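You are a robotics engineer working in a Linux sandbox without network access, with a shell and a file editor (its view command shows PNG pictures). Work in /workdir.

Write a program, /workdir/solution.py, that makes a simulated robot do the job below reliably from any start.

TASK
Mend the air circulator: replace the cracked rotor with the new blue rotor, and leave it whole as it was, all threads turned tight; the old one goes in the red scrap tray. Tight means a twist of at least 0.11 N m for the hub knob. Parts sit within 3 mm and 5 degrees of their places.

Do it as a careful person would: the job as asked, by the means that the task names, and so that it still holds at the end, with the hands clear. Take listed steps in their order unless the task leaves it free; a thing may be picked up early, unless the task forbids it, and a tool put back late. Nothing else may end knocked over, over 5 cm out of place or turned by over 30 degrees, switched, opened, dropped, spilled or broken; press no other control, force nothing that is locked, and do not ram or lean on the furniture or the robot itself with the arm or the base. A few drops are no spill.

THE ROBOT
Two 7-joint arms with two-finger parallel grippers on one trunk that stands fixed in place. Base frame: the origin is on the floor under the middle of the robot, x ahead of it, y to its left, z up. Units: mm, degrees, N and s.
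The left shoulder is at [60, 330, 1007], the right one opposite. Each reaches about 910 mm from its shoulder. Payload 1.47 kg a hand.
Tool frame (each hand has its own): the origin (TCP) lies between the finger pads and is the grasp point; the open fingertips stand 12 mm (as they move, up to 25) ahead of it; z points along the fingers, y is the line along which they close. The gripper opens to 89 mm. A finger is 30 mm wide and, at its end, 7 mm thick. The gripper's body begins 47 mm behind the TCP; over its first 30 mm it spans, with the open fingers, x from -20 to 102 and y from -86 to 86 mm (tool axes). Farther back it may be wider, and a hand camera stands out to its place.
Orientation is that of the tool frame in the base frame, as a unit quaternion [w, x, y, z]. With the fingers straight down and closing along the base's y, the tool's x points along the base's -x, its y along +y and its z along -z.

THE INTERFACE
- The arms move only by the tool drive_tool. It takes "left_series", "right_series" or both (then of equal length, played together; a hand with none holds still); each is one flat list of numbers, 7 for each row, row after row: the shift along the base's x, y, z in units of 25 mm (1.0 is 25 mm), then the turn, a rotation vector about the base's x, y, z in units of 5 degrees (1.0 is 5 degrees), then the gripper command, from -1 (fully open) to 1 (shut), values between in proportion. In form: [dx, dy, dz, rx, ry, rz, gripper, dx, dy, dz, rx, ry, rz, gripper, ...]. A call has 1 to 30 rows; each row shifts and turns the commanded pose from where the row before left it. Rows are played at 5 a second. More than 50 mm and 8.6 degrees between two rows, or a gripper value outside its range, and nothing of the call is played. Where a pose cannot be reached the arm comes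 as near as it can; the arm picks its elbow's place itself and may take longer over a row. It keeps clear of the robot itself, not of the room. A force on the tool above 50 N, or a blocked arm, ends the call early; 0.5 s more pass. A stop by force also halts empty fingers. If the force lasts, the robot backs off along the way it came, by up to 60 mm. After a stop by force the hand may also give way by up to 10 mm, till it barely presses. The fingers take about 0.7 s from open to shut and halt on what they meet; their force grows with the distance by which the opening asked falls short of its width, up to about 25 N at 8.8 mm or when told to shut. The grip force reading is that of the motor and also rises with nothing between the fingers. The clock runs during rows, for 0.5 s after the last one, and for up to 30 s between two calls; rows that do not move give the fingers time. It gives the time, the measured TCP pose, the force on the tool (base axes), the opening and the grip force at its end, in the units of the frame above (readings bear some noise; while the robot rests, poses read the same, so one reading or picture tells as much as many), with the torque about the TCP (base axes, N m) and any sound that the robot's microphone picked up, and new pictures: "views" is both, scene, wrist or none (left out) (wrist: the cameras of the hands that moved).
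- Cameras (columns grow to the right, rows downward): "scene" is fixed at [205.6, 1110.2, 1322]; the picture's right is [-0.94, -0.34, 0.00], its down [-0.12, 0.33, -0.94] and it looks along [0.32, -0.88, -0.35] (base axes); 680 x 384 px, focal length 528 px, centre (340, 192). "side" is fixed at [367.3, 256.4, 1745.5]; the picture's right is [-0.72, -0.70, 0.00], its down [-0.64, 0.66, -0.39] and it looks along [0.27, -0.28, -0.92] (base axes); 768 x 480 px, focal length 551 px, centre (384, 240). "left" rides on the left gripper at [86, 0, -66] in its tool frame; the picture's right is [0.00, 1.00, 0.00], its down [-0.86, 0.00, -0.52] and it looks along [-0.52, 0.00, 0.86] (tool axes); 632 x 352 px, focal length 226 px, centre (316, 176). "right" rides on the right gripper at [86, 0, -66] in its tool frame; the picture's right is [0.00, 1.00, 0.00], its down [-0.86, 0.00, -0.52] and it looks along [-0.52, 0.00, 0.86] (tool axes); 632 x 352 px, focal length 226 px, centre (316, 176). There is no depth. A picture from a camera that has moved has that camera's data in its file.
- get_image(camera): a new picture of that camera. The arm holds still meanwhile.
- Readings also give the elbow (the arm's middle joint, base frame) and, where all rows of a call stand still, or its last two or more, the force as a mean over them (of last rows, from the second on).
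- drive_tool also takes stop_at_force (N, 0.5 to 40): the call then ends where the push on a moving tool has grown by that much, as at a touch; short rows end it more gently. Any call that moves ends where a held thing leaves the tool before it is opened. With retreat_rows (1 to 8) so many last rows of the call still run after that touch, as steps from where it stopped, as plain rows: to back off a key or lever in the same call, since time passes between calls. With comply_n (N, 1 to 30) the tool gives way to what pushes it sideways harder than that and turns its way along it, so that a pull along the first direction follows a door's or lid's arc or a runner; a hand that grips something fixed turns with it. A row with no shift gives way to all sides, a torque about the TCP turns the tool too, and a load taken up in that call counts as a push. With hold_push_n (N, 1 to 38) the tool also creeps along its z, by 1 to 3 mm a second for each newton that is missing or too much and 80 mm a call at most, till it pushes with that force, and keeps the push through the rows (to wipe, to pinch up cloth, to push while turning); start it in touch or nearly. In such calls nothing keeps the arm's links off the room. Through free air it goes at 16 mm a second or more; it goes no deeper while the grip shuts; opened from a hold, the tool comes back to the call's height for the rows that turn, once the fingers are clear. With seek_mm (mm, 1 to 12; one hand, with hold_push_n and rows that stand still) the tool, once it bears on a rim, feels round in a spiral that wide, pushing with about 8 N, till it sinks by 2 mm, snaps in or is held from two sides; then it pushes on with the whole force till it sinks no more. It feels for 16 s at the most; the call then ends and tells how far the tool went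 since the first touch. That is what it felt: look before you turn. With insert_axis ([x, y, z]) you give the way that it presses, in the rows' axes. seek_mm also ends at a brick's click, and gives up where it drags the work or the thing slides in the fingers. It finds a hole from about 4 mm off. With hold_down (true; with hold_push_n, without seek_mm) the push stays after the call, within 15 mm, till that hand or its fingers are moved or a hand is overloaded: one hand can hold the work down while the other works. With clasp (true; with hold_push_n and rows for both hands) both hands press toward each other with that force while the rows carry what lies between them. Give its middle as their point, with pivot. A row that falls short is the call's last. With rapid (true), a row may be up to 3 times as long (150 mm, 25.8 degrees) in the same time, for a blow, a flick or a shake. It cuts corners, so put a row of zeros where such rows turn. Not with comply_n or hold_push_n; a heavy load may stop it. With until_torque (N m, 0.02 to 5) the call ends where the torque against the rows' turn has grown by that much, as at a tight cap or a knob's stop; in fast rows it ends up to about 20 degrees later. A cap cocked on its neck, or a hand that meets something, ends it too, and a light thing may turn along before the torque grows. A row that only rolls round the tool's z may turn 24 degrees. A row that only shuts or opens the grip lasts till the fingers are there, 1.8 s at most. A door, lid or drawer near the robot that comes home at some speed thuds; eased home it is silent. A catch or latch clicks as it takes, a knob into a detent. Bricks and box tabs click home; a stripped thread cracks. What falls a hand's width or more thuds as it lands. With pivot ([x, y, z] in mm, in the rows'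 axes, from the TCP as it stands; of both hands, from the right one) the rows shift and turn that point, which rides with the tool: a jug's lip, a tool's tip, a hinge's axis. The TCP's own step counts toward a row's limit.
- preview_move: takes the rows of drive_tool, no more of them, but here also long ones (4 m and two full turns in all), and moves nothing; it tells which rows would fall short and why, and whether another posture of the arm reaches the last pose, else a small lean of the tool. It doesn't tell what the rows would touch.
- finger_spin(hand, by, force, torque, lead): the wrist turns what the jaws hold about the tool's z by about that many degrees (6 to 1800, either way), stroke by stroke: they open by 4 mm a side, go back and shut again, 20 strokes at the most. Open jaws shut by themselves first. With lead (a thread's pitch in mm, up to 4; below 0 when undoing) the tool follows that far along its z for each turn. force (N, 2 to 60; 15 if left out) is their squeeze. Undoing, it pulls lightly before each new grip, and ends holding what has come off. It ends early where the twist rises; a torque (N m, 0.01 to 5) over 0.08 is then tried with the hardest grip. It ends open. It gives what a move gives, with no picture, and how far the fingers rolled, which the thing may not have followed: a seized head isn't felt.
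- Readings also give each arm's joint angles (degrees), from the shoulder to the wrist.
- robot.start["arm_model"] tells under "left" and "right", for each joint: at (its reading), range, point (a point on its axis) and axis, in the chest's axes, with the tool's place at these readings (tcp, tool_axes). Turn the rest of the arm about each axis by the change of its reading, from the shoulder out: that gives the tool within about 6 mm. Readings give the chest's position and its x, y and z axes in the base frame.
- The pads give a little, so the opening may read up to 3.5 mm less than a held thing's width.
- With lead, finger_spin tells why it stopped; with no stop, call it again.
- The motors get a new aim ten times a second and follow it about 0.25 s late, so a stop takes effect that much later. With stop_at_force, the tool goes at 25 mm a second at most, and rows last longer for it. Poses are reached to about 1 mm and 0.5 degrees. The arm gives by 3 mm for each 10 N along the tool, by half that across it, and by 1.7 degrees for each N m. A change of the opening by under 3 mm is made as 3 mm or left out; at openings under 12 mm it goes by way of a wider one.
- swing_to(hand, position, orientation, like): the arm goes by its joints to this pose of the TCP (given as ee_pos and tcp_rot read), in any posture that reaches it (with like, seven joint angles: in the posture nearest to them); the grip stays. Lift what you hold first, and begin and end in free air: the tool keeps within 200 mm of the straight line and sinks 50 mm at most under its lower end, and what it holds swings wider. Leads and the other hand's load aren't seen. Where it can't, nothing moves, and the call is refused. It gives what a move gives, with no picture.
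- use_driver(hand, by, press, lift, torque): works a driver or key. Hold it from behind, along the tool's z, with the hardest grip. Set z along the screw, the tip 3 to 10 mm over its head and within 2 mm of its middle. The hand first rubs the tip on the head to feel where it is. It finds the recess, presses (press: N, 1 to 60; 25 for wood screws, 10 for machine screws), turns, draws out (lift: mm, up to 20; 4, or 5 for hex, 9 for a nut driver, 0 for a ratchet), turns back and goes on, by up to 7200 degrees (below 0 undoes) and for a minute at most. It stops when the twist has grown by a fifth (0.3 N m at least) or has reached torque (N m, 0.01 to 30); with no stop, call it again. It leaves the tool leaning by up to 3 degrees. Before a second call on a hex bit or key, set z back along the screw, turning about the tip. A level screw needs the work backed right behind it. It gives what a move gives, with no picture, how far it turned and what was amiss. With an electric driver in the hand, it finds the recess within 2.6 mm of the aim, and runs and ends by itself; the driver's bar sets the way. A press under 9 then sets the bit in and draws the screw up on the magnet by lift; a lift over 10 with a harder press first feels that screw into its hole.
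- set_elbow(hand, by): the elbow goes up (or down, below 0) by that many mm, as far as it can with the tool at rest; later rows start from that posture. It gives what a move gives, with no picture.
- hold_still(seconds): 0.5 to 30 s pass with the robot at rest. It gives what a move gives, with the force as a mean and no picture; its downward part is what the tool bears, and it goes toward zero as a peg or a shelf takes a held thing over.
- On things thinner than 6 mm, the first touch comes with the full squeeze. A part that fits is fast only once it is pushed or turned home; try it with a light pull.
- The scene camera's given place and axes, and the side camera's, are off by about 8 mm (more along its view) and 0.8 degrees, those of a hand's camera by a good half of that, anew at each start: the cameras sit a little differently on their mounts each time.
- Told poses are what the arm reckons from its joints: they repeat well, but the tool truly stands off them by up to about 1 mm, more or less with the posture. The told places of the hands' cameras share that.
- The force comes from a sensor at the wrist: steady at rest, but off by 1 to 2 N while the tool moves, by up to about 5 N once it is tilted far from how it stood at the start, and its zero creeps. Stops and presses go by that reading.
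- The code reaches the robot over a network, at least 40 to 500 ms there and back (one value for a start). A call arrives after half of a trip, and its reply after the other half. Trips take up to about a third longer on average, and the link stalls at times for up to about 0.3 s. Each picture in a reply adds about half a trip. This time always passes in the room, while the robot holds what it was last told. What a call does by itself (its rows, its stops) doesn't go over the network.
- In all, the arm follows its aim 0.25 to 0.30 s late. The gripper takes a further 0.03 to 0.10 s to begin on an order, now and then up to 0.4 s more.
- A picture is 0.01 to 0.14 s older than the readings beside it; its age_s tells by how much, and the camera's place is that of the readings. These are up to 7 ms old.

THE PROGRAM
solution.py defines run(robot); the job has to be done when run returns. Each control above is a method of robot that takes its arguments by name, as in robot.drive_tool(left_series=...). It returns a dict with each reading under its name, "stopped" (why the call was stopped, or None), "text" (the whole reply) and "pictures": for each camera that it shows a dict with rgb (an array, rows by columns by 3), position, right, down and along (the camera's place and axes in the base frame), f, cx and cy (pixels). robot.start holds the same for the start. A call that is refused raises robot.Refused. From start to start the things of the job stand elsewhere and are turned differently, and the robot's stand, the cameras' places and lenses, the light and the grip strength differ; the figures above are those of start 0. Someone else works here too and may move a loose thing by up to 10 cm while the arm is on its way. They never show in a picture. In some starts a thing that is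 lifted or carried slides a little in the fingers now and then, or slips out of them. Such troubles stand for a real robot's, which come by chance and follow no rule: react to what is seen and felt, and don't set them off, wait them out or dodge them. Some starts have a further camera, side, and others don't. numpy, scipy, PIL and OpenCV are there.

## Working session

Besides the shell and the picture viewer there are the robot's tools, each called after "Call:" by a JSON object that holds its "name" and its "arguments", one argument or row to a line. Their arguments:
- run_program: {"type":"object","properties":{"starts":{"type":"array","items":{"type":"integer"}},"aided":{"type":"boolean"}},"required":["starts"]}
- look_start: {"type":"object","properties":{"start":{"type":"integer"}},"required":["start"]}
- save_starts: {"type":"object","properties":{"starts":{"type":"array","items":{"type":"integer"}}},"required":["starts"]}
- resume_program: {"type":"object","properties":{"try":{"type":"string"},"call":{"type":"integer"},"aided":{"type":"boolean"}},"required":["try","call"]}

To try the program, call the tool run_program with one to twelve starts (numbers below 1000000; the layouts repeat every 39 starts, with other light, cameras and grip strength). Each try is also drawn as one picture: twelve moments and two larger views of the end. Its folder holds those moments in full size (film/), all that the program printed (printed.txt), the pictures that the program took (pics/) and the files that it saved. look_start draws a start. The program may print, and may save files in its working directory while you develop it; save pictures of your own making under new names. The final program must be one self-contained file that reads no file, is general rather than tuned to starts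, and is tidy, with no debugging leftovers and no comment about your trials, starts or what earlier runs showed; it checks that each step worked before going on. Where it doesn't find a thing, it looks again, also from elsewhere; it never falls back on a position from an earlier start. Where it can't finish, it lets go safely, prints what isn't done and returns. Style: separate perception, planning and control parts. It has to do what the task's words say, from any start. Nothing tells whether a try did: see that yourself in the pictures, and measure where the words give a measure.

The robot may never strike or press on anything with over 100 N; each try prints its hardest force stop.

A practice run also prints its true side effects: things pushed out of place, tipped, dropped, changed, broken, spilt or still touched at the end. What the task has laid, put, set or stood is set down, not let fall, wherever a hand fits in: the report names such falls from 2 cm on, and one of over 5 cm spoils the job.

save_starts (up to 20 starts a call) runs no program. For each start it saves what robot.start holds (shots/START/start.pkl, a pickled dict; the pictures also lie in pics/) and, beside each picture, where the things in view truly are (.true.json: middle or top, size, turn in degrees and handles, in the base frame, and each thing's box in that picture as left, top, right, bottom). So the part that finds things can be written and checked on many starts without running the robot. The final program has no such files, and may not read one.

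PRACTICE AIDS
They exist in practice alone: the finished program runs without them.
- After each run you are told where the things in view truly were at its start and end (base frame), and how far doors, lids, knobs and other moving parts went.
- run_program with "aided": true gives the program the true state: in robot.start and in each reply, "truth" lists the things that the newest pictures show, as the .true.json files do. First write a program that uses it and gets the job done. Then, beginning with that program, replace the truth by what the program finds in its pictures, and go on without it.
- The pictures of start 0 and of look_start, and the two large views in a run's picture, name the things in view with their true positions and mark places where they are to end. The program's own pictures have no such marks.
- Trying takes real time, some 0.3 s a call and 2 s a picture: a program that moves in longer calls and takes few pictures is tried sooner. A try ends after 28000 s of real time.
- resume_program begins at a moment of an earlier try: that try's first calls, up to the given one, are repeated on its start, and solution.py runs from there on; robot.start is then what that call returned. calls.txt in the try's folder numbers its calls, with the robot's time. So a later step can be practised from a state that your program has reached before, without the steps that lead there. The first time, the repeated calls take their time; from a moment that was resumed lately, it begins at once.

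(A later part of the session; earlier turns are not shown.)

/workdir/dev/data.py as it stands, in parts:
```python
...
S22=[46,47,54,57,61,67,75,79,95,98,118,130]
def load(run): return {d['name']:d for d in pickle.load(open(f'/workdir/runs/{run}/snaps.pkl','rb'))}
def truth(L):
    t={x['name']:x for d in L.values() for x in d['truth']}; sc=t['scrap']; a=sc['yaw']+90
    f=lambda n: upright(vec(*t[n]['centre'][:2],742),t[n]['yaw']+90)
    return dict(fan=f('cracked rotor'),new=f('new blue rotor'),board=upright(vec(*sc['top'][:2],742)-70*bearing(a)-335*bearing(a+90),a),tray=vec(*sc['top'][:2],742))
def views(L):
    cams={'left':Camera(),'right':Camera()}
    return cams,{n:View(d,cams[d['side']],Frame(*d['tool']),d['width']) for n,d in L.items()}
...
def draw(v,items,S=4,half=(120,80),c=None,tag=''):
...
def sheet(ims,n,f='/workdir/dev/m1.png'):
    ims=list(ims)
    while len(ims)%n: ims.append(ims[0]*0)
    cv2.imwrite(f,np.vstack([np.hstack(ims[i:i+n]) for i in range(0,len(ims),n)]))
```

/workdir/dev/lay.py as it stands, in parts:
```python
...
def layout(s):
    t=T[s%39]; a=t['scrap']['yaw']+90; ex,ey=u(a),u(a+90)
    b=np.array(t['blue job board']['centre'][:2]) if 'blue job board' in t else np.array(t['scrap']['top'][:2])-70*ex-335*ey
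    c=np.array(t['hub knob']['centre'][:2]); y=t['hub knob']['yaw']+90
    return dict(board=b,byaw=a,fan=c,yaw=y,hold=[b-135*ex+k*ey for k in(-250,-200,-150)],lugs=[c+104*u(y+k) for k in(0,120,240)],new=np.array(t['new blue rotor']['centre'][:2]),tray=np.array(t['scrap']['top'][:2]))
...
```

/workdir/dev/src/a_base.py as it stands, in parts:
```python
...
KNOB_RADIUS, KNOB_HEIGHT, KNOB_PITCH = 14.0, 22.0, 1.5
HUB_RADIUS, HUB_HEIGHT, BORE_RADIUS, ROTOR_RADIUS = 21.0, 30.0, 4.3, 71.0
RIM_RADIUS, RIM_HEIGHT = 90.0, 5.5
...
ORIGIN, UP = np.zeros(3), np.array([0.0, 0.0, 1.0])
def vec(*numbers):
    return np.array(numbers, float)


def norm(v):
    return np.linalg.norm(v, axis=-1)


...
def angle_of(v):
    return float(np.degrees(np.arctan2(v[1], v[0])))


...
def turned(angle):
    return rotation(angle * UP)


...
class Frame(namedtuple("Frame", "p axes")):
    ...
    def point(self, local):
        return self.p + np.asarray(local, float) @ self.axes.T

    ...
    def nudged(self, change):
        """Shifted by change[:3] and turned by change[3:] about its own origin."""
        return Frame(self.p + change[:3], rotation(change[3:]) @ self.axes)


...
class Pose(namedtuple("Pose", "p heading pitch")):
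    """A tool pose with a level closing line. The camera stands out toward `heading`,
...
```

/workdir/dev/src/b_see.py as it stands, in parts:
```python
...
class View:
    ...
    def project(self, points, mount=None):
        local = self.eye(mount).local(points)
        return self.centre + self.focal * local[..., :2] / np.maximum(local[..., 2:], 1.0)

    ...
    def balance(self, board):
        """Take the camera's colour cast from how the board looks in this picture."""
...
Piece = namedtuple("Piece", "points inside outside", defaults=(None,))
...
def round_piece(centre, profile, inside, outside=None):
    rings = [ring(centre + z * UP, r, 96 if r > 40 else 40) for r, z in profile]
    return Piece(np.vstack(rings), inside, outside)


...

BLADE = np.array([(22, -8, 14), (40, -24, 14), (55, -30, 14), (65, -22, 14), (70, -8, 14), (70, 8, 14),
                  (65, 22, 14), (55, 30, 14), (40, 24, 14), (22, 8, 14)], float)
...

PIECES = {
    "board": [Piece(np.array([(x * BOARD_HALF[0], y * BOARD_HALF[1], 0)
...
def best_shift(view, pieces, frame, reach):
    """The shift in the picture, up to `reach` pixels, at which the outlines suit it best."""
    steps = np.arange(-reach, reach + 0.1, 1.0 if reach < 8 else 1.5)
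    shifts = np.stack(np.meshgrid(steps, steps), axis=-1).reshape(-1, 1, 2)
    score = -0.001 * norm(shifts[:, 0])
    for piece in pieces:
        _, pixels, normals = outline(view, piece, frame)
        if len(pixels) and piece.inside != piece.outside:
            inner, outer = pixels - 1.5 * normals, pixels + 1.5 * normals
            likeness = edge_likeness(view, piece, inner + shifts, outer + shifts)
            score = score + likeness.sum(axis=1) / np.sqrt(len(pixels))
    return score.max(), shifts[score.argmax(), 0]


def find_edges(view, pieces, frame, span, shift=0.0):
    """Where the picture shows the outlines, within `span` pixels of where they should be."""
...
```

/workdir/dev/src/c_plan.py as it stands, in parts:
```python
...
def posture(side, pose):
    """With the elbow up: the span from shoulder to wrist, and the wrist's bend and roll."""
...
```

View /workdir/dev/m1.png

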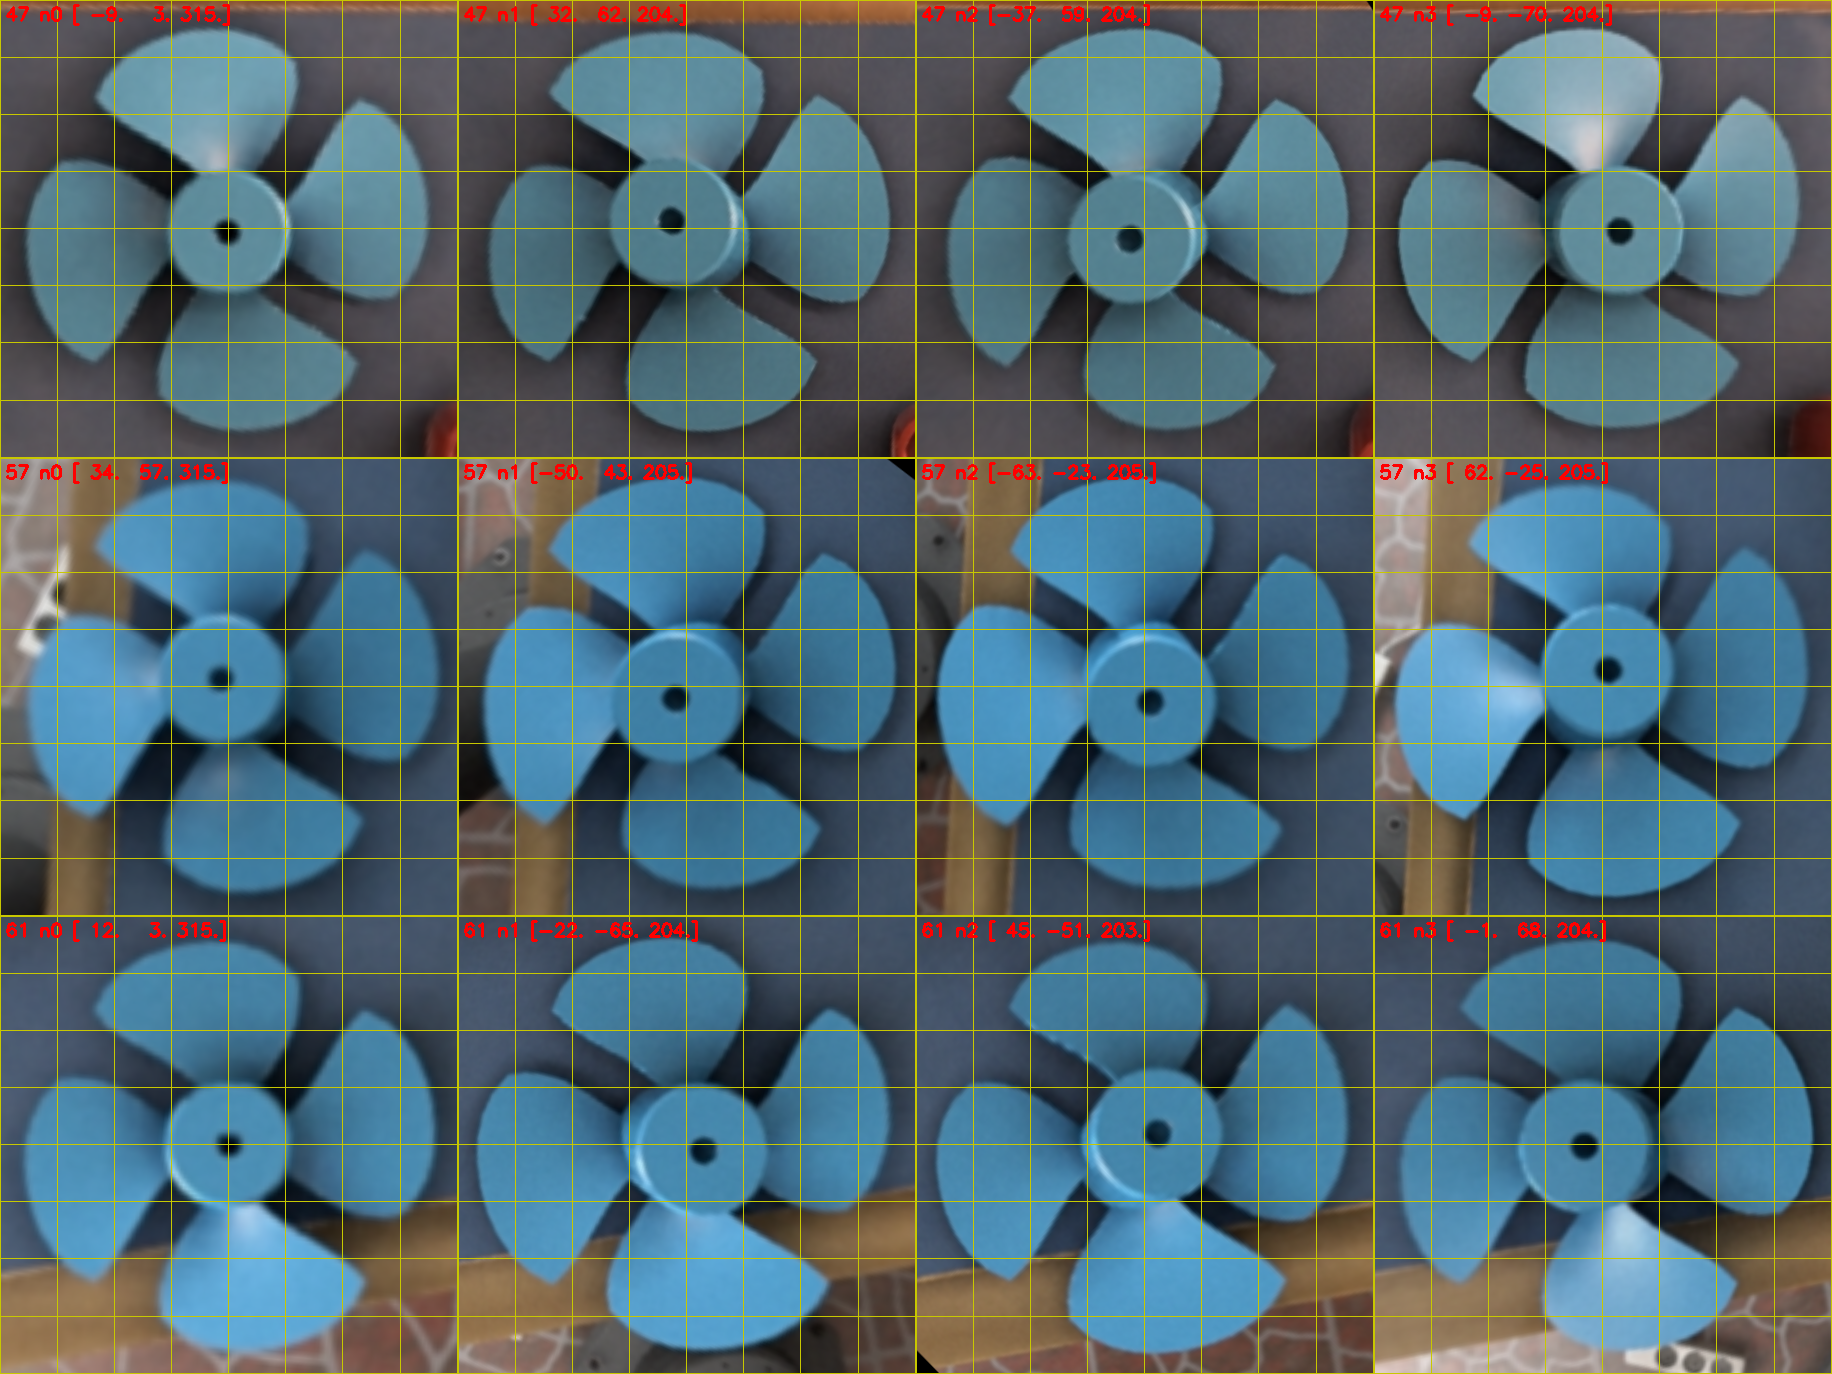

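```bash
cd /workdir/dev; cat > ba2.py <<'E'
from data import *
BA=pickle.load(open('ba22.pkl','rb'))
B0=np.array([(22,-10),(35,-20),(48,-24),(58,-23),(66,-14),(70,-3),(70,10),(66,24),(58,36),(47,45),(35,29),(22,9)],float); B0=np.c_[B0,np.full(len(B0),13.)]; N=len(B0)
d0=np.append(B0.ravel(),[21,29,20,30,4.3,30]); d=d0.copy(); SD=np.append(np.tile([.4,.4,8],N),[1,1,1,1,1,.3])
def pcs(d):
    B=d[:3*N].reshape(-1,3); r,h,r2,h2,rb,hb=d[3*N:]
    return [Piece(B@turned(90*k).T,'blue') for k in range(4)]+[round_piece(ORIGIN,[(r,0),(r,h)],'blue'),round_piece(ORIGIN,[(rb,hb)],None,'blue')]
def weights(P,q):
    I,J=np.triu_indices(len(P),1); a=P[I]; b=P[J]-a; t=np.clip(((q[:,None]-a)*b).sum(-1)/(b*b).sum(-1),0,1); k=norm(a+t[...,None]*b-q[:,None]).argmin(1) if len(q) else np.zeros(0,int)
    return I[k],J[k],t[np.arange(len(q)),k][:,None]
ST=[]
for s in S22:
    L=load(f'022_start{s}'); T=truth(L); cams,V=views(L); m,fr,cr=BA[s]; cams['right'].mount=m; cams['right'].cast=cr; V['l1'].balance(T['board'])
    vs=[V[n] for n in V if n[0]=='n' or n in('f0','f3')]
    ST.append(dict(s=s,cam=cams['left'],vs=vs,fr=T['new'],x=np.zeros(10+3*len(vs))))
def frame(S,x,j): return S['fr'].nudged(np.append(x[6:9]+x[10+3*j:13+3*j],x[9]*UP))
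def res(S,x,d):
    ps=pcs(d); out=[]
    for j,v in enumerate(S['vs']):
        P=np.vstack([p.points[i]*(1-t)+p.points[k]*t for p,(i,k,t) in zip(ps,S['e'][j][0])])
        px=v.project(frame(S,x,j).point(P),x[:6] if v.camera is S['cam'] else None); out.append(((S['e'][j][1]-px)*S['e'][j][2]).sum(1))
    return np.concatenate(out)
for it,(reach,span,scale) in enumerate(((12,4,1.5),(4,3,1.),(2,2,.6),(0,1.5,.4),(0,1.5,.3),(0,1.5,.3))):
    for S in ST:
        S['cam'].mount=S['x'][:6]; S['e']=[]
        for j,v in enumerate(S['vs']):
            fr=frame(S,S['x'],j); ps=pcs(d); sh=best_shift(v,ps,fr,reach)[1]; E=[find_edges(v,[p],fr,span,sh) for p in ps]
            S['e'].append(([weights(p.points,e.points) for p,e in zip(ps,E)],np.vstack([e.pixels for e in E]),np.vstack([e.normals for e in E])))
    for _ in range(2):
        H=np.diag(1/SD**2); g=-(d-d0)/SD**2; back=[]
        for S in ST:
            x=S['x']; r=res(S,x,d); n=len(x); w=1/(1+(r/scale)**2)/0.6**2
            J=np.array([(res(S,x+1e-3*e,d)-r)*1e3 for e in np.eye(n)]+[(res(S,x,d+1e-3*e)-r)*1e3 for e in np.eye(len(d))]).T
            sp=np.concatenate([[5,5,5,.6,.6,.6,.8,.8,.5,.4],np.concatenate([np.full(3,.2 if v.camera is S['cam'] else 1.) for v in S['vs']])])
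            A=J.T@(J*w[:,None]); b=-J.T@(w*r); A[:n,:n]+=np.diag(1/sp**2); b[:n]-=x/sp**2
            Ai=np.linalg.inv(A[:n,:n]); H+=A[n:,n:]-A[n:,:n]@Ai@A[:n,n:]; g+=b[n:]-A[n:,:n]@Ai@b[:n]; back.append((Ai,A[:n,n:],b[:n]))
        dd=np.linalg.solve(H,g); d=d+dd
        for S,(Ai,B,b) in zip(ST,back): S['x']=S['x']+Ai@(b-B@dd)
    d0[:3*N:3]=d[:3*N:3]; d0[1:3*N:3]=d[1:3*N:3]
print(d[:3*N].reshape(-1,3).round(1).tolist(),d[3*N:])
for S in ST: r=res(S,S['x'],d); print(S['s'],S['x'][:10],len(r),np.median(abs(r)).round(2))
pickle.dump({S['s']:(S['x'][:6],tuple(frame(S,np.append(S['x'][:10],np.zeros(3)),0)),S['cam'].cast) for S in ST},open('ba22l.pkl','wb'))
sheet([draw(v,[(pcs(d),frame(S,S['x'],j))],S=3,half=(100,90),c=v.project(S['fr'].p)) for S in ST[:2] for j,v in enumerate(S['vs'][:3])],3)
E
time python ba2.py
```

```text
[[24.8, -12.6, 3.9], [38.4, -21.3, 4.2], [49.0, -25.0, 4.5], [60.6, -24.7, 5.0], [68.0, -15.9, 6.7], [71.9, -3.4, 8.8], [71.8, 10.6, 10.9], [67.7, 26.1, 13.4], [59.3, 38.9, 15.9], [46.3, 46.9, 18.0], [38.9, 38.7, 18.0], [22.6, 12.1, 19.1]] [21.06 28.61 20.   30.    4.05 30.11]
46 [-3.73  1.03  1.13  0.63  0.15 -0.44 -0.64  0.44 -0.05 -0.13] 1300 0.21
47 [ 1.69 -2.02 -4.38  0.42 -0.19 -0.26  0.41  0.75  0.2  -0.03] 1588 0.17
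54 [ 0.8  -3.54 -4.02  0.26 -0.08  0.13  1.07 -0.47  0.23 -0.2 ] 1663 0.18
57 [ 2.93 -1.3   2.88 -0.11  0.37 -0.37  0.74 -0.68  0.19 -0.25] 1560 0.17
61 [ 3.31 -2.26  2.57  0.19 -0.03  0.07 -0.76  0.33  0.12  0.08] 1583 0.17
67 [-2.94  3.93 -4.52  0.   -0.41 -0.43  0.93 -0.26  0.35  0.35] 1649 0.18
75 [ 0.84 -3.08 -4.    0.18 -0.21  0.14 -0.13 -0.55 -0.09 -0.01] 1596 0.17
79 [-2.88  1.21  2.73 -0.33  0.42 -0.01 -1.09 -0.06 -0.04  0.3 ] 1657 0.18
95 [-0.4   3.04 12.11  0.63  0.65  0.1  -0.04  1.65 -0.   -0.02] 1771 0.18
98 [-4.14  2.91  7.64  0.06 -0.07 -0.04 -0.33 -0.19  0.33  0.14] 1628 0.19
118 [ 2.86  3.    2.21  0.18  0.41  0.35 -0.09 -0.18 -0.12  0.25] 1645 0.17
130 [-0.18  2.26  8.69  0.13  0.02 -0.22  0.09 -0.4   0.05 -0.03] 1564 0.2
real	0m14.870s
user	0m20.506s
sys	0m0.978s
```

View /workdir/dev/m1.png

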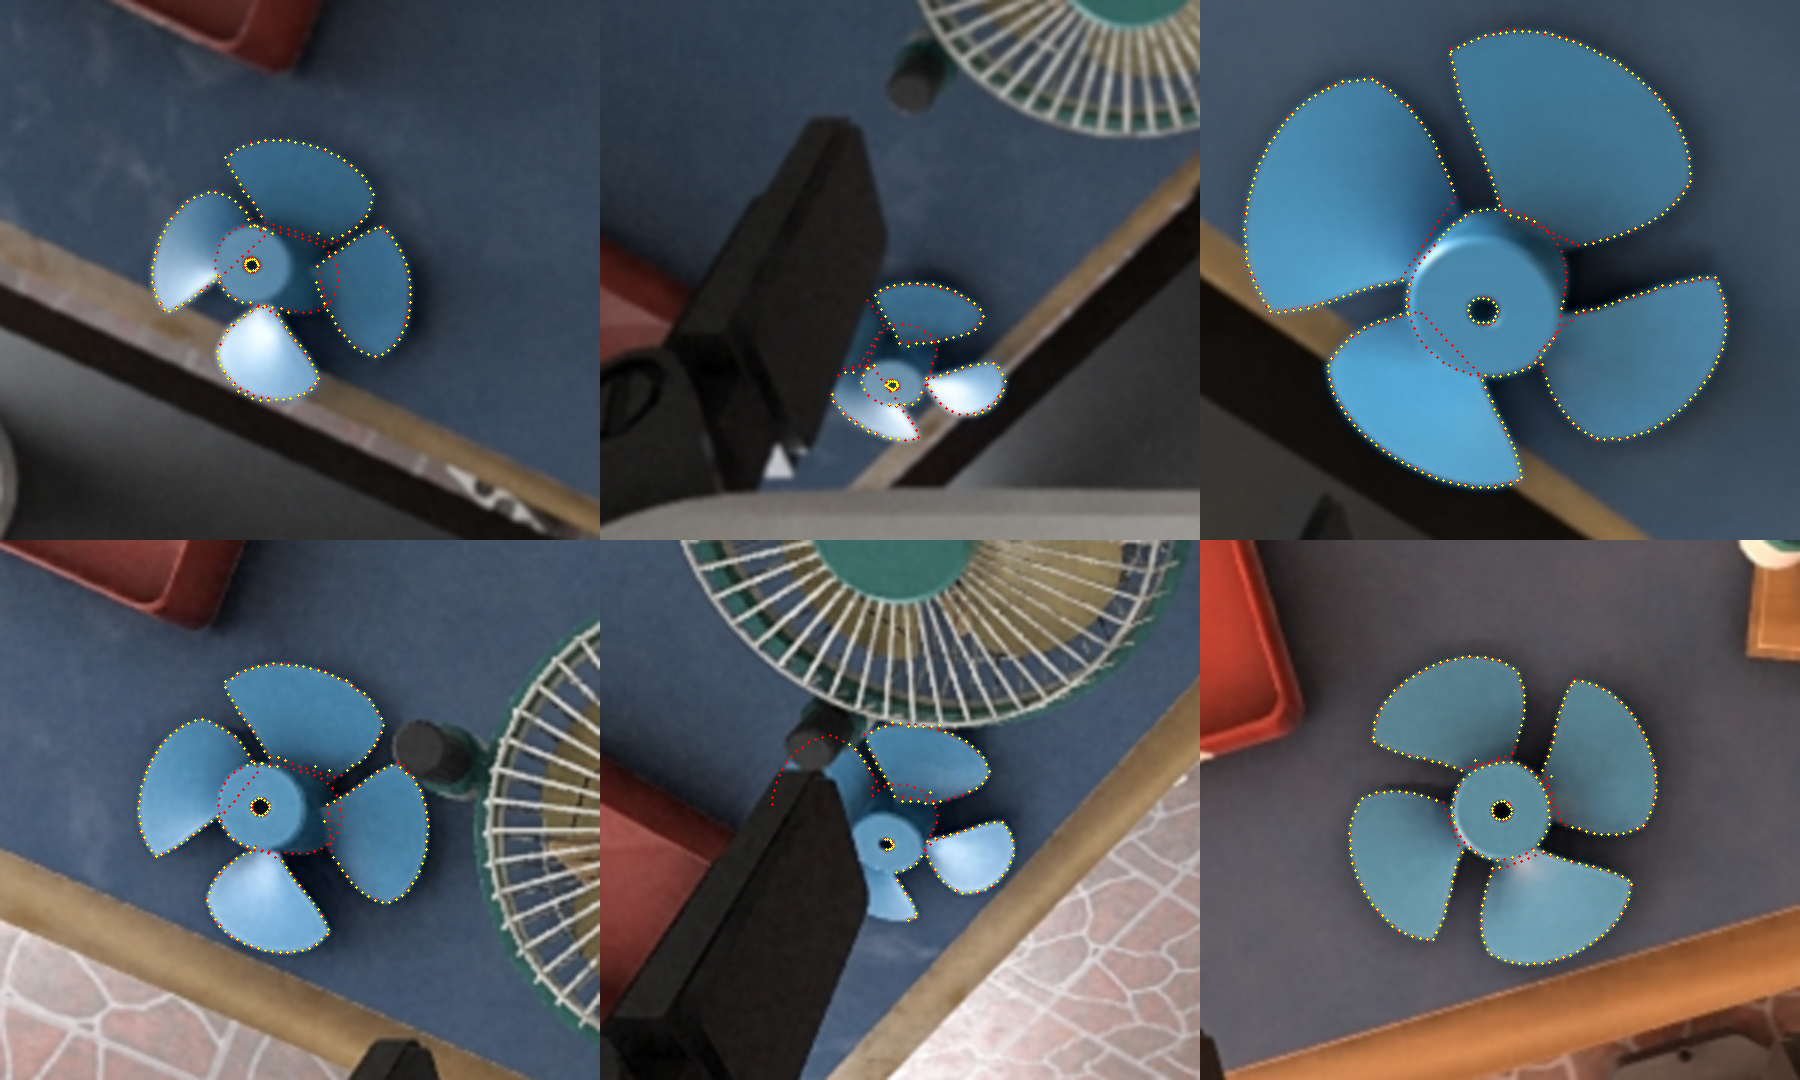

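```bash
cd /workdir/dev; cat lay.py | head -30; cat tp.py | head -30; cat > t8.py <<'E'
from data import *
from lay import *
E
python - <<'E'
import pickle
T=pickle.load(open('/workdir/dev/T.pkl','rb')); print(type(T),len(T)); k=list(T)[0] if isinstance(T,dict) else 0; print(str(T[k])[:600])
E
```

```text
import pickle,numpy as np
T=pickle.load(open('/workdir/dev/T.pkl','rb'))
def u(a): return np.array([np.cos(np.radians(a)),np.sin(np.radians(a))])
def layout(s):
    t=T[s%39]; a=t['scrap']['yaw']+90; ex,ey=u(a),u(a+90)
    b=np.array(t['blue job board']['centre'][:2]) if 'blue job board' in t else np.array(t['scrap']['top'][:2])-70*ex-335*ey
    c=np.array(t['hub knob']['centre'][:2]); y=t['hub knob']['yaw']+90
    return dict(board=b,byaw=a,fan=c,yaw=y,hold=[b-135*ex+k*ey for k in(-250,-200,-150)],lugs=[c+104*u(y+k) for k in(0,120,240)],new=np.array(t['new blue rotor']['centre'][:2]),tray=np.array(t['scrap']['top'][:2]))
if __name__=='__main__':
  S=np.array([60,-330])
  for s in range(39):
    l=layout(s); n=np.linalg.norm
    print(s,l['board'].round(),'fanrel',(l['fan']-l['board']).round(),int(l['yaw']),'hold-fan',[int(n(h-l['fan'])) for h in l['hold']],'hold-lug',[int(min(n(h-g) for g in l['lugs'])) for h in l['hold']],'reach far',int(n(l['lugs'][0]-S)),'new',int(n(l['new']-S)),'hold',int(n(l['hold'][0]-S)))
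import sys,time; sys.path.insert(0,'/workdir/dev')
exec(open('/workdir/dev/src/a_base.py').read()+open('/workdir/dev/src/c_plan.py').read())
from lay import layout
print(posture('right',Pose(vec(520,-130,980),-90,0)),posture('right',Pose(vec(430,-250,1130),0,35)),posture('left',Pose(vec(520,100,1020),90,-59)))
for s in eval(sys.argv[1]):
    l=layout(s); z=742.; board=Place(vec(*l['board'],z),l['byaw']); fan=Place(vec(*l['fan'],z),l['yaw'])
    seats=[fan.point(g+PEG_SEAT*UP) for g in LUGS]+[vec(*h,z+15) for h in l['hold']]
    t0=time.time(); out=[]
    for i,seat in enumerate(seats):
        things=[('motor',fan),('guard',Place(fan.p+GUARD_SEAT*UP,fan.yaw))]+[('socket',Place(vec(*h,z),0)) for h in l['hold']]+[('peg',Place(q,0)) for j,q in enumerate(seats) if j!=i and j>=3]+[('rotor',Place(vec(*l['new'],z),0))]
        room=Room(board,things)
        hs=[fan.yaw+120*i+a+b for a in(0,180) for b in(0,-6,6)] if i<3 else np.arange(0,360,12)
        out.append([peg_way(sys.argv[2],room,seat,p,hs).cost for p in sorted(PEG_PITCHES)])
    print(s,' | '.join(''.join('.' if np.isinf(c) else str(min(9,int(c*4))) for c in r) for r in out),round(time.time()-t0,1))
<class 'dict'> 39
{'circulator motor': {'name': 'circulator motor', 'centre': [685.0, -179.0, 807.0], 'size': [205.0, 205.0, 131.0], 'yaw': -93.0, 'tilt': 0, 'foot_top_z': [742.0, 873.0], 'box': [132, 191, 240, 268]}, 'new blue rotor': {'name': 'new blue rotor', 'centre': [508.0, 117.0, 757.0], 'size': [142.0, 142.0, 30.0], 'yaw': 53.0, 'tilt': 0, 'foot_top_z': [742.0, 772.0], 'box': [297, 122, 365, 185]}, 'wire guard': {'name': 'wire guard', 'centre': [685.0, -179.0, 878.0], 'size': [205.0, 205.0, 57.0], 'yaw': -93.0, 'tilt': 0, 'foot_top_z': [850.0, 907.0], 'box': [129, 214, 236, 272]}, 'hub knob': {'name': '
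```

```bash
cd /workdir/dev; python - <<'E'
p='src/b_see.py'; s=open(p).read()
a=s.index("BLADE = np.array("); b=s.index("PIECES = {")
s=s[:a]+'''BLADE = np.array([(24.8, -12.6, 3.9), (38.4, -21.3, 4.2), (49.0, -25.0, 4.5), (60.6, -24.7, 5.0),
                  (68.0, -15.9, 6.7), (71.9, -3.4, 8.8), (71.8, 10.6, 10.9), (67.7, 26.1, 13.4),
                  (59.3, 38.9, 15.9), (46.3, 46.9, 18.0), (38.9, 38.7, 18.0), (22.6, 12.1, 19.1)])


def rotor_pieces(colour):
    return ([round_piece(ORIGIN, [(HUB_RADIUS, 0), (HUB_RADIUS, HUB_HEIGHT - 1.4)], colour),
             round_piece(ORIGIN, [(BORE_RADIUS, HUB_HEIGHT)], None, colour)]
            + [Piece(BLADE @ turned(90 * k).T, colour) for k in range(4)])


'''+s[b:]
s=s.replace("if len(pixels) and piece.inside != piece.outside:","if len(pixels):")
open(p,'w').write(s)
p='src/a_base.py'; s=open(p).read()
s=s.replace("21.0, 30.0, 4.3, 71.0","21.0, 30.0, 4.1, 72.0")
open(p,'w').write(s)
E
cat > t8.py <<'E'
from data import *
from lay import layout
for s in range(39):
    l=layout(s); f=lambda side,xy,z: posture(side,Pose(vec(*xy,742+z),angle_of(vec(*xy,0)-SHOULDERS[side]),0))
    g=lambda *a:'%3d/%2d'%f(*a)[:2]
    print('%2d'%s,l['board'].round(),(l['fan']-l['board']).round(),'fanR',g('right',l['fan'],177),g('right',l['fan'],230),'fanL',g('left',l['fan'],134),g('left',l['fan'],195),'newR',g('right',l['new'],44),g('right',l['new'],195),'newL',g('left',l['new'],44),'trayL',g('left',l['tray'],48),g('left',l['tray'],100))
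E
python t8.py
```

```text
 0 [639. -71.] [  32. -107.] fanR 576/68 592/76 fanL 727/86 740/91 newR 557/51 584/71 newL 420/36 trayL 583/56 588/62
 1 [641. -93.] [ -23. -173.] fanR 511/60 529/68 fanL 749/86 761/90 newR 572/54 599/73 newL 486/42 trayL 587/57 592/63
 2 [700. -60.] [-49. -87.] fanR 565/66 582/74 fanL 693/86 706/91 newR 636/69 660/92 newL 523/47 trayL 636/69 641/76
 3 [ 700. -110.] [-56. -74.] fanR 549/64 567/72 fanL 711/86 723/91 newR 606/60 631/81 newL 543/49 trayL 642/72 646/80
 4 [638. -80.] [-47. -84.] fanR 505/60 525/68 fanL 659/87 672/92 newR 577/55 603/74 newL 475/41 trayL 579/55 584/61
 5 [ 683. -114.] [-33. -66.] fanR 555/65 573/73 fanL 713/86 725/91 newR 587/56 613/76 newL 479/42 trayL 626/66 630/72
 6 [497. -58.] [-13. -98.] fanR 414/55 437/63 fanL 580/64 595/73 newR 492/43 522/64 newL 339/30 trayL 432/38 439/45
 7 [381. -36.] [ -21. -156.] fanR 299/55 331/65 fanL 538/58 555/67 newR 459/40 491/61 newL 190/27 trayL 320/30 329/39
 8 [700. -10.] [ -8. -39.] fanR 635/81 651/96 fanL 671/87 684/92 newR 668/79 690/92 newL 507/45 trayL 634/68 639/75
 9 [634. -94.] [-66. -79.] fanR 482/58 502/66 fanL 649/87 662/92 newR 529/48 558/67 newL 440/38 trayL 579/55 584/61
10 [644. -81.] [  -1. -179.] fanR 535/63 553/71 fanL 762/86 773/90 newR 589/57 614/76 newL 393/34 trayL 577/55 582/61
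11 [638. -84.] [-65. -31.] fanR 505/60 524/68 fanL 614/70 628/80 newR 603/60 628/80 newL 402/35 trayL 584/56 589/62
12 [586. -15.] [-43. -83.] fanR 486/58 506/66 fanL 581/64 596/73 newR 571/54 597/73 newL 355/31 trayL 525/48 531/54
13 [632. -37.] [ -33. -199.] fanR 497/59 516/67 fanL 715/86 727/91 newR 601/59 626/79 newL 389/34 trayL 568/54 573/60
14 [587. -41.] [-10. -72.] fanR 510/60 529/68 fanL 615/71 630/80 newR 608/61 633/82 newL 345/31 trayL 530/48 536/54
15 [698. -59.] [ -55. -195.] fanR 536/63 554/71 fanL 758/86 769/90 newR 635/68 659/92 newL 521/47 trayL 634/68 639/75
16 [585.  21.] [ -4. -77.] fanR 536/63 554/71 fanL 584/65 599/73 newR 613/62 637/83 newL 392/34 trayL 526/48 531/54
17 [700. -60.] [-46. -70.] fanR 573/67 590/75 fanL 685/87 698/91 newR 636/69 660/92 newL 523/47 trayL 636/69 641/76
18 [484. -25.] [ -41. -112.] fanR 387/54 411/63 fanL 540/59 556/67 newR 528/47 556/67 newL 260/27 trayL 424/37 431/45
19 [633. -46.] [-61. -25.] fanR 522/62 541/69 fanL 585/65 600/74 newR 596/58 621/78 newL 457/40 trayL 573/54 578/60
20 [496. -44.] [  -9. -166.] fanR 400/54 424/63 fanL 623/73 637/83 newR 503/44 533/65 newL 332/30 trayL 432/38 439/45
21 [ 687. -100.] [ 11. -54.] fanR 607/73 623/82 fanL 734/86 746/91 newR 562/52 589/72 newL 473/41 trayL 622/64 626/71
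22 [689. -55.] [  11. -100.] fanR 608/73 624/82 fanL 736/86 748/90 newR 648/78 671/92 newL 445/38 trayL 631/67 636/74
23 [500. -60.] [-33. -93.] fanR 400/54 424/63 fanL 567/62 583/71 newR 493/43 523/64 newL 344/30 trayL 437/38 444/46
24 [631.  -8.] [ -44. -104.] fanR 519/61 537/69 fanL 622/73 636/83 newR 652/79 675/92 newL 376/33 trayL 568/54 573/60
25 [591. -51.] [-36. -82.] fanR 483/58 503/66 fanL 612/70 627/80 newR 519/46 548/66 newL 369/32 trayL 523/47 529/54
26 [637. -93.] [ -49. -101.] fanR 495/59 514/67 fanL 677/87 690/92 newR 565/53 592/72 newL 478/42 trayL 575/55 580/61
27 [ 650. -110.] [-77. -74.] fanR 484/58 504/66 fanL 660/87 673/92 newR 566/53 592/72 newL 499/44 trayL 593/58 597/64
28 [635. -73.] [-47. -99.] fanR 501/60 520/68 fanL 662/87 676/92 newR 581/55 607/75 newL 472/41 trayL 579/55 584/61
29 [ 685. -100.] [ -19. -107.] fanR 565/66 582/74 fanL 742/86 754/90 newR 604/60 629/80 newL 530/48 trayL 632/68 636/74
30 [ 650. -110.] [   5. -107.] fanR 552/65 570/73 fanL 741/86 753/90 newR 580/55 605/75 newL 435/37 trayL 593/58 597/64
31 [700. -60.] [-17. -86.] fanR 595/71 611/79 fanL 717/86 729/91 newR 636/69 660/92 newL 523/47 trayL 636/69 641/76
32 [ 695. -100.] [-36. -43.] fanR 573/67 590/75 fanL 696/86 709/91 newR 608/61 633/81 newL 536/48 trayL 636/69 640/76
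33 [ 695. -102.] [  11. -107.] fanR 602/72 618/81 fanL 774/85 785/90 newR 620/64 644/87 newL 459/40 trayL 636/69 640/76
34 [600. -60.] [ -47. -120.] fanR 467/57 487/65 fanL 643/81 657/92 newR 561/52 587/71 newL 432/37 trayL 537/49 542/55
35 [630. -42.] [ 24. -64.] fanR 581/69 597/77 fanL 670/87 684/92 newR 612/62 636/83 newL 386/33 trayL 571/54 576/60
36 [638. -15.] [ -40. -205.] fanR 499/59 518/67 fanL 703/86 715/91 newR 584/56 610/75 newL 407/35 trayL 572/54 577/60
37 [584. -36.] [  -8. -103.] fanR 500/60 519/67 fanL 632/75 646/88 newR 621/64 645/88 newL 351/31 trayL 521/47 527/53
38 [ 696. -119.] [-15. -43.] fanR 589/70 605/78 fanL 725/86 737/91 newR 597/58 622/78 newL 544/50 trayL 639/71 644/78
```

```bash
cd /workdir/dev; cat > t9.py <<'E'
import pickle,cv2,numpy as np
ims=[]
for run,names in (('018_start0',None),('023_start0',('held','free','over','later','above','end'))):
    L=pickle.load(open(f'/workdir/runs/{run}/snaps.pkl','rb'))
    for i,d in enumerate(L):
        if names and d['name'] not in names: continue
        im=d['rgb'][:,:,::-1]
        im=cv2.resize(im[110:330,206:426],None,fx=2,fy=2,interpolation=cv2.INTER_CUBIC); im=(255*(im/255.)**.7).astype(np.uint8)
        cv2.putText(im,f"{run[:3]} {i} {d['name']}",(5,22),0,0.7,(0,255,255),2); ims.append(im)
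ims=ims[:12]
while len(ims)%4: ims.append(ims[0]*0)
cv2.imwrite('m1.png',np.vstack([np.hstack(ims[i:i+4]) for i in range(0,len(ims),4)]))
E
python t9.py
```

```text
(no output)
```

View /workdir/dev/m1.png

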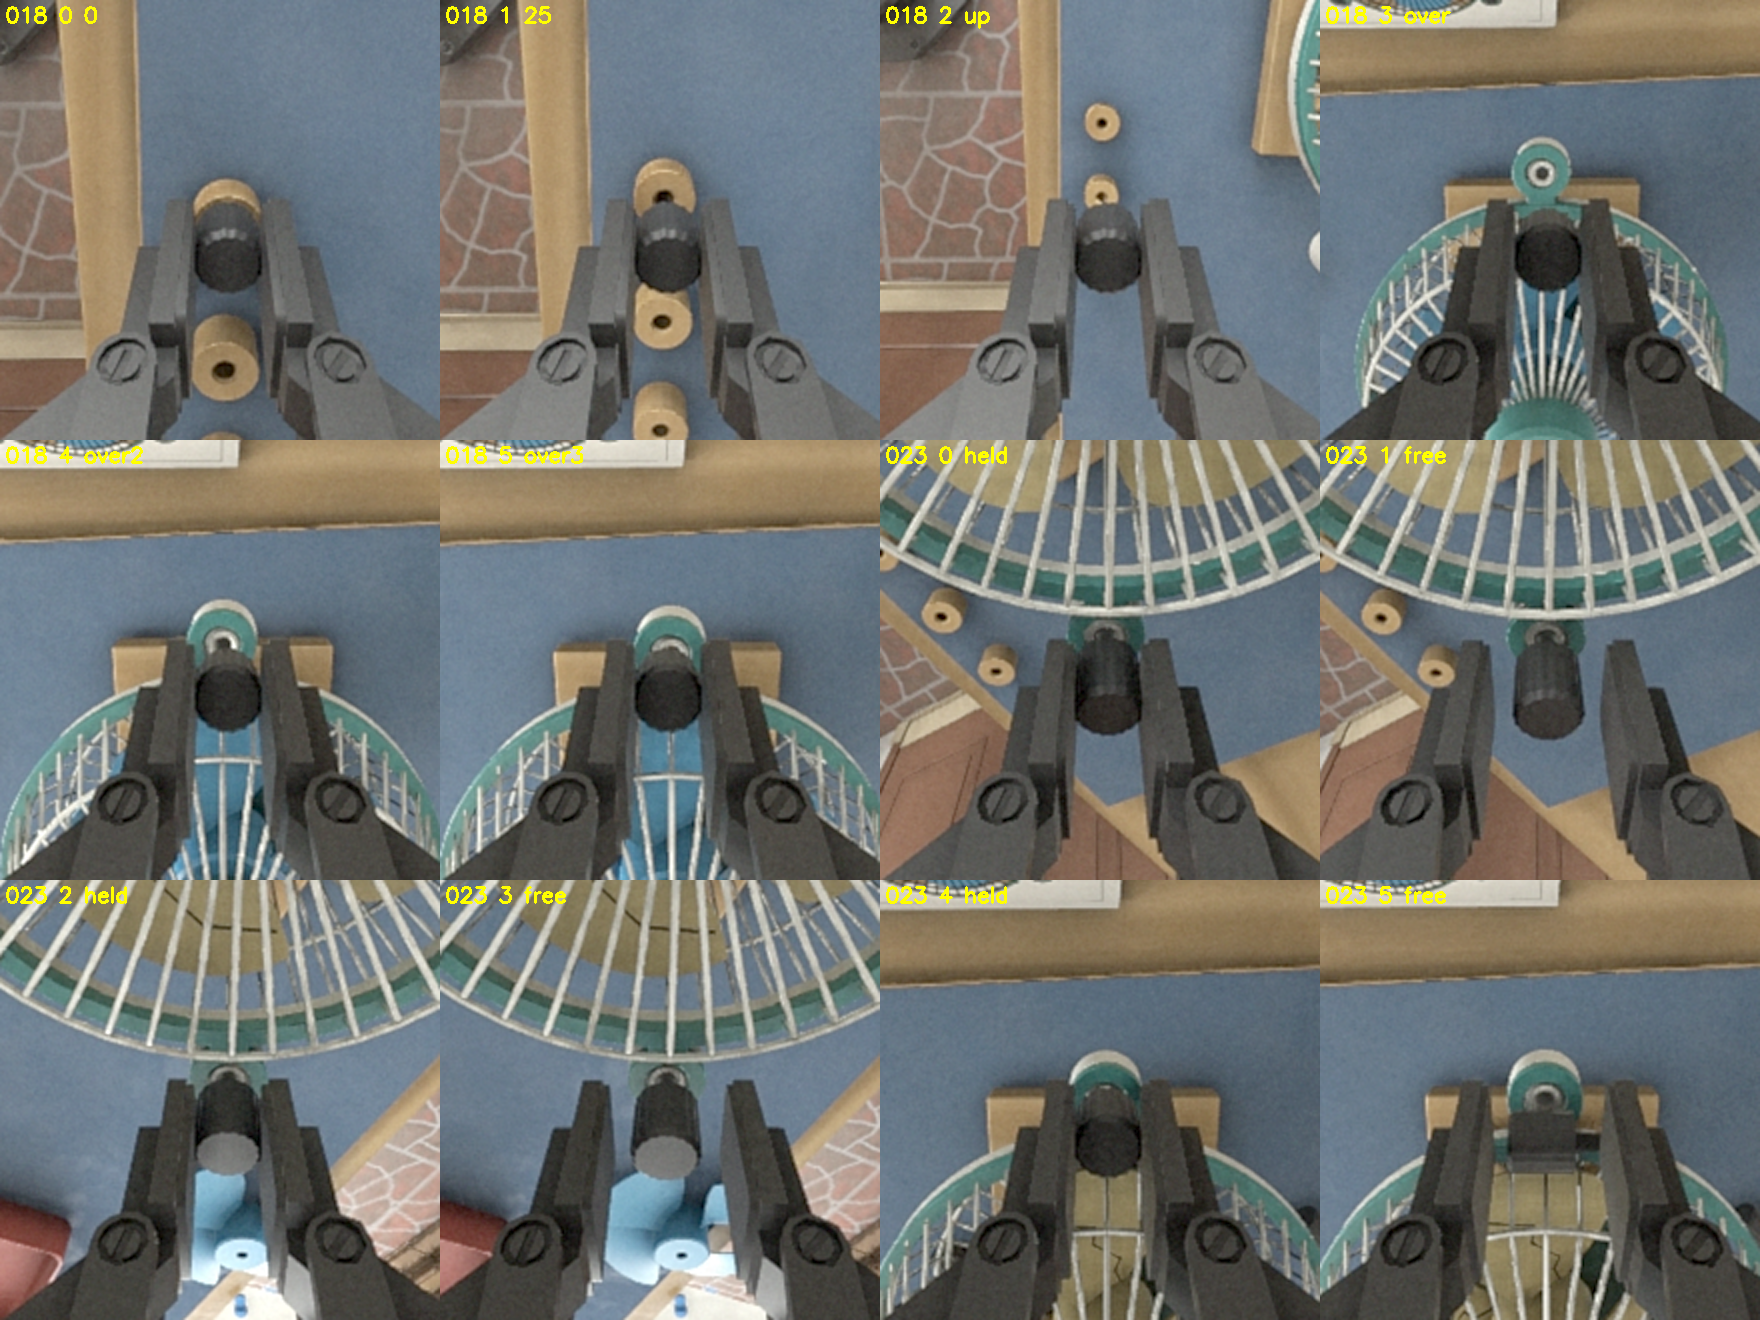

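```bash
cd /workdir/dev; cat > t9.py <<'E'
import pickle,cv2,numpy as np,glob
ims=[]
for run in ('007','009','010','011','014'):
    L=pickle.load(open(glob.glob(f'/workdir/runs/{run}_start0/snaps.pkl')[0],'rb'))
    print(run,[d['name'] for d in L])
    for i,d in enumerate(L):
        if (run,d['name']) not in (('007','kg'),('009','k2'),('010','oldup'),('011','newdone'),('011','kgrip'),('014','gover'),('014','g')) and not (run=='010' and i>len(L)-5): continue
        im=d['rgb'][:,:,::-1].copy()
        cv2.putText(im,f"{run[:3]} {i} {d['name']}",(5,22),0,0.7,(0,255,255),2); ims.append(im)
ims=ims[:12]
while len(ims)%3: ims.append(ims[0]*0)
cv2.imwrite('m1.png',np.vstack([np.hstack(ims[i:i+3]) for i in range(0,len(ims),3)]))
E
python t9.py
```

```text
007 ['kg', 'kt', 'k1']
009 ['k1', 'k2', 'k3', 'knobdown', 'old1', 'old2', 'old3']
010 ['oldup', 'olddown', 'shaft1', 'shaft2', 'shaft3', 'new1', 'newgrip', 'newover', 'newon']
011 ['newdone', 'k', 'kgrip', 'kover', 'kon', 'k1', 'k1', 'k1']
014 ['g', 'gover', 'gon', 'gon', 'gon', 'gon', 'gon', 'gon', 'gon', 'gdone', 'pg', 'pover', 'pin', 'pdone', 'pg', 'pover', 'pin', 'pdone', 'pg', 'pover', 'pin', 'pdone']
```

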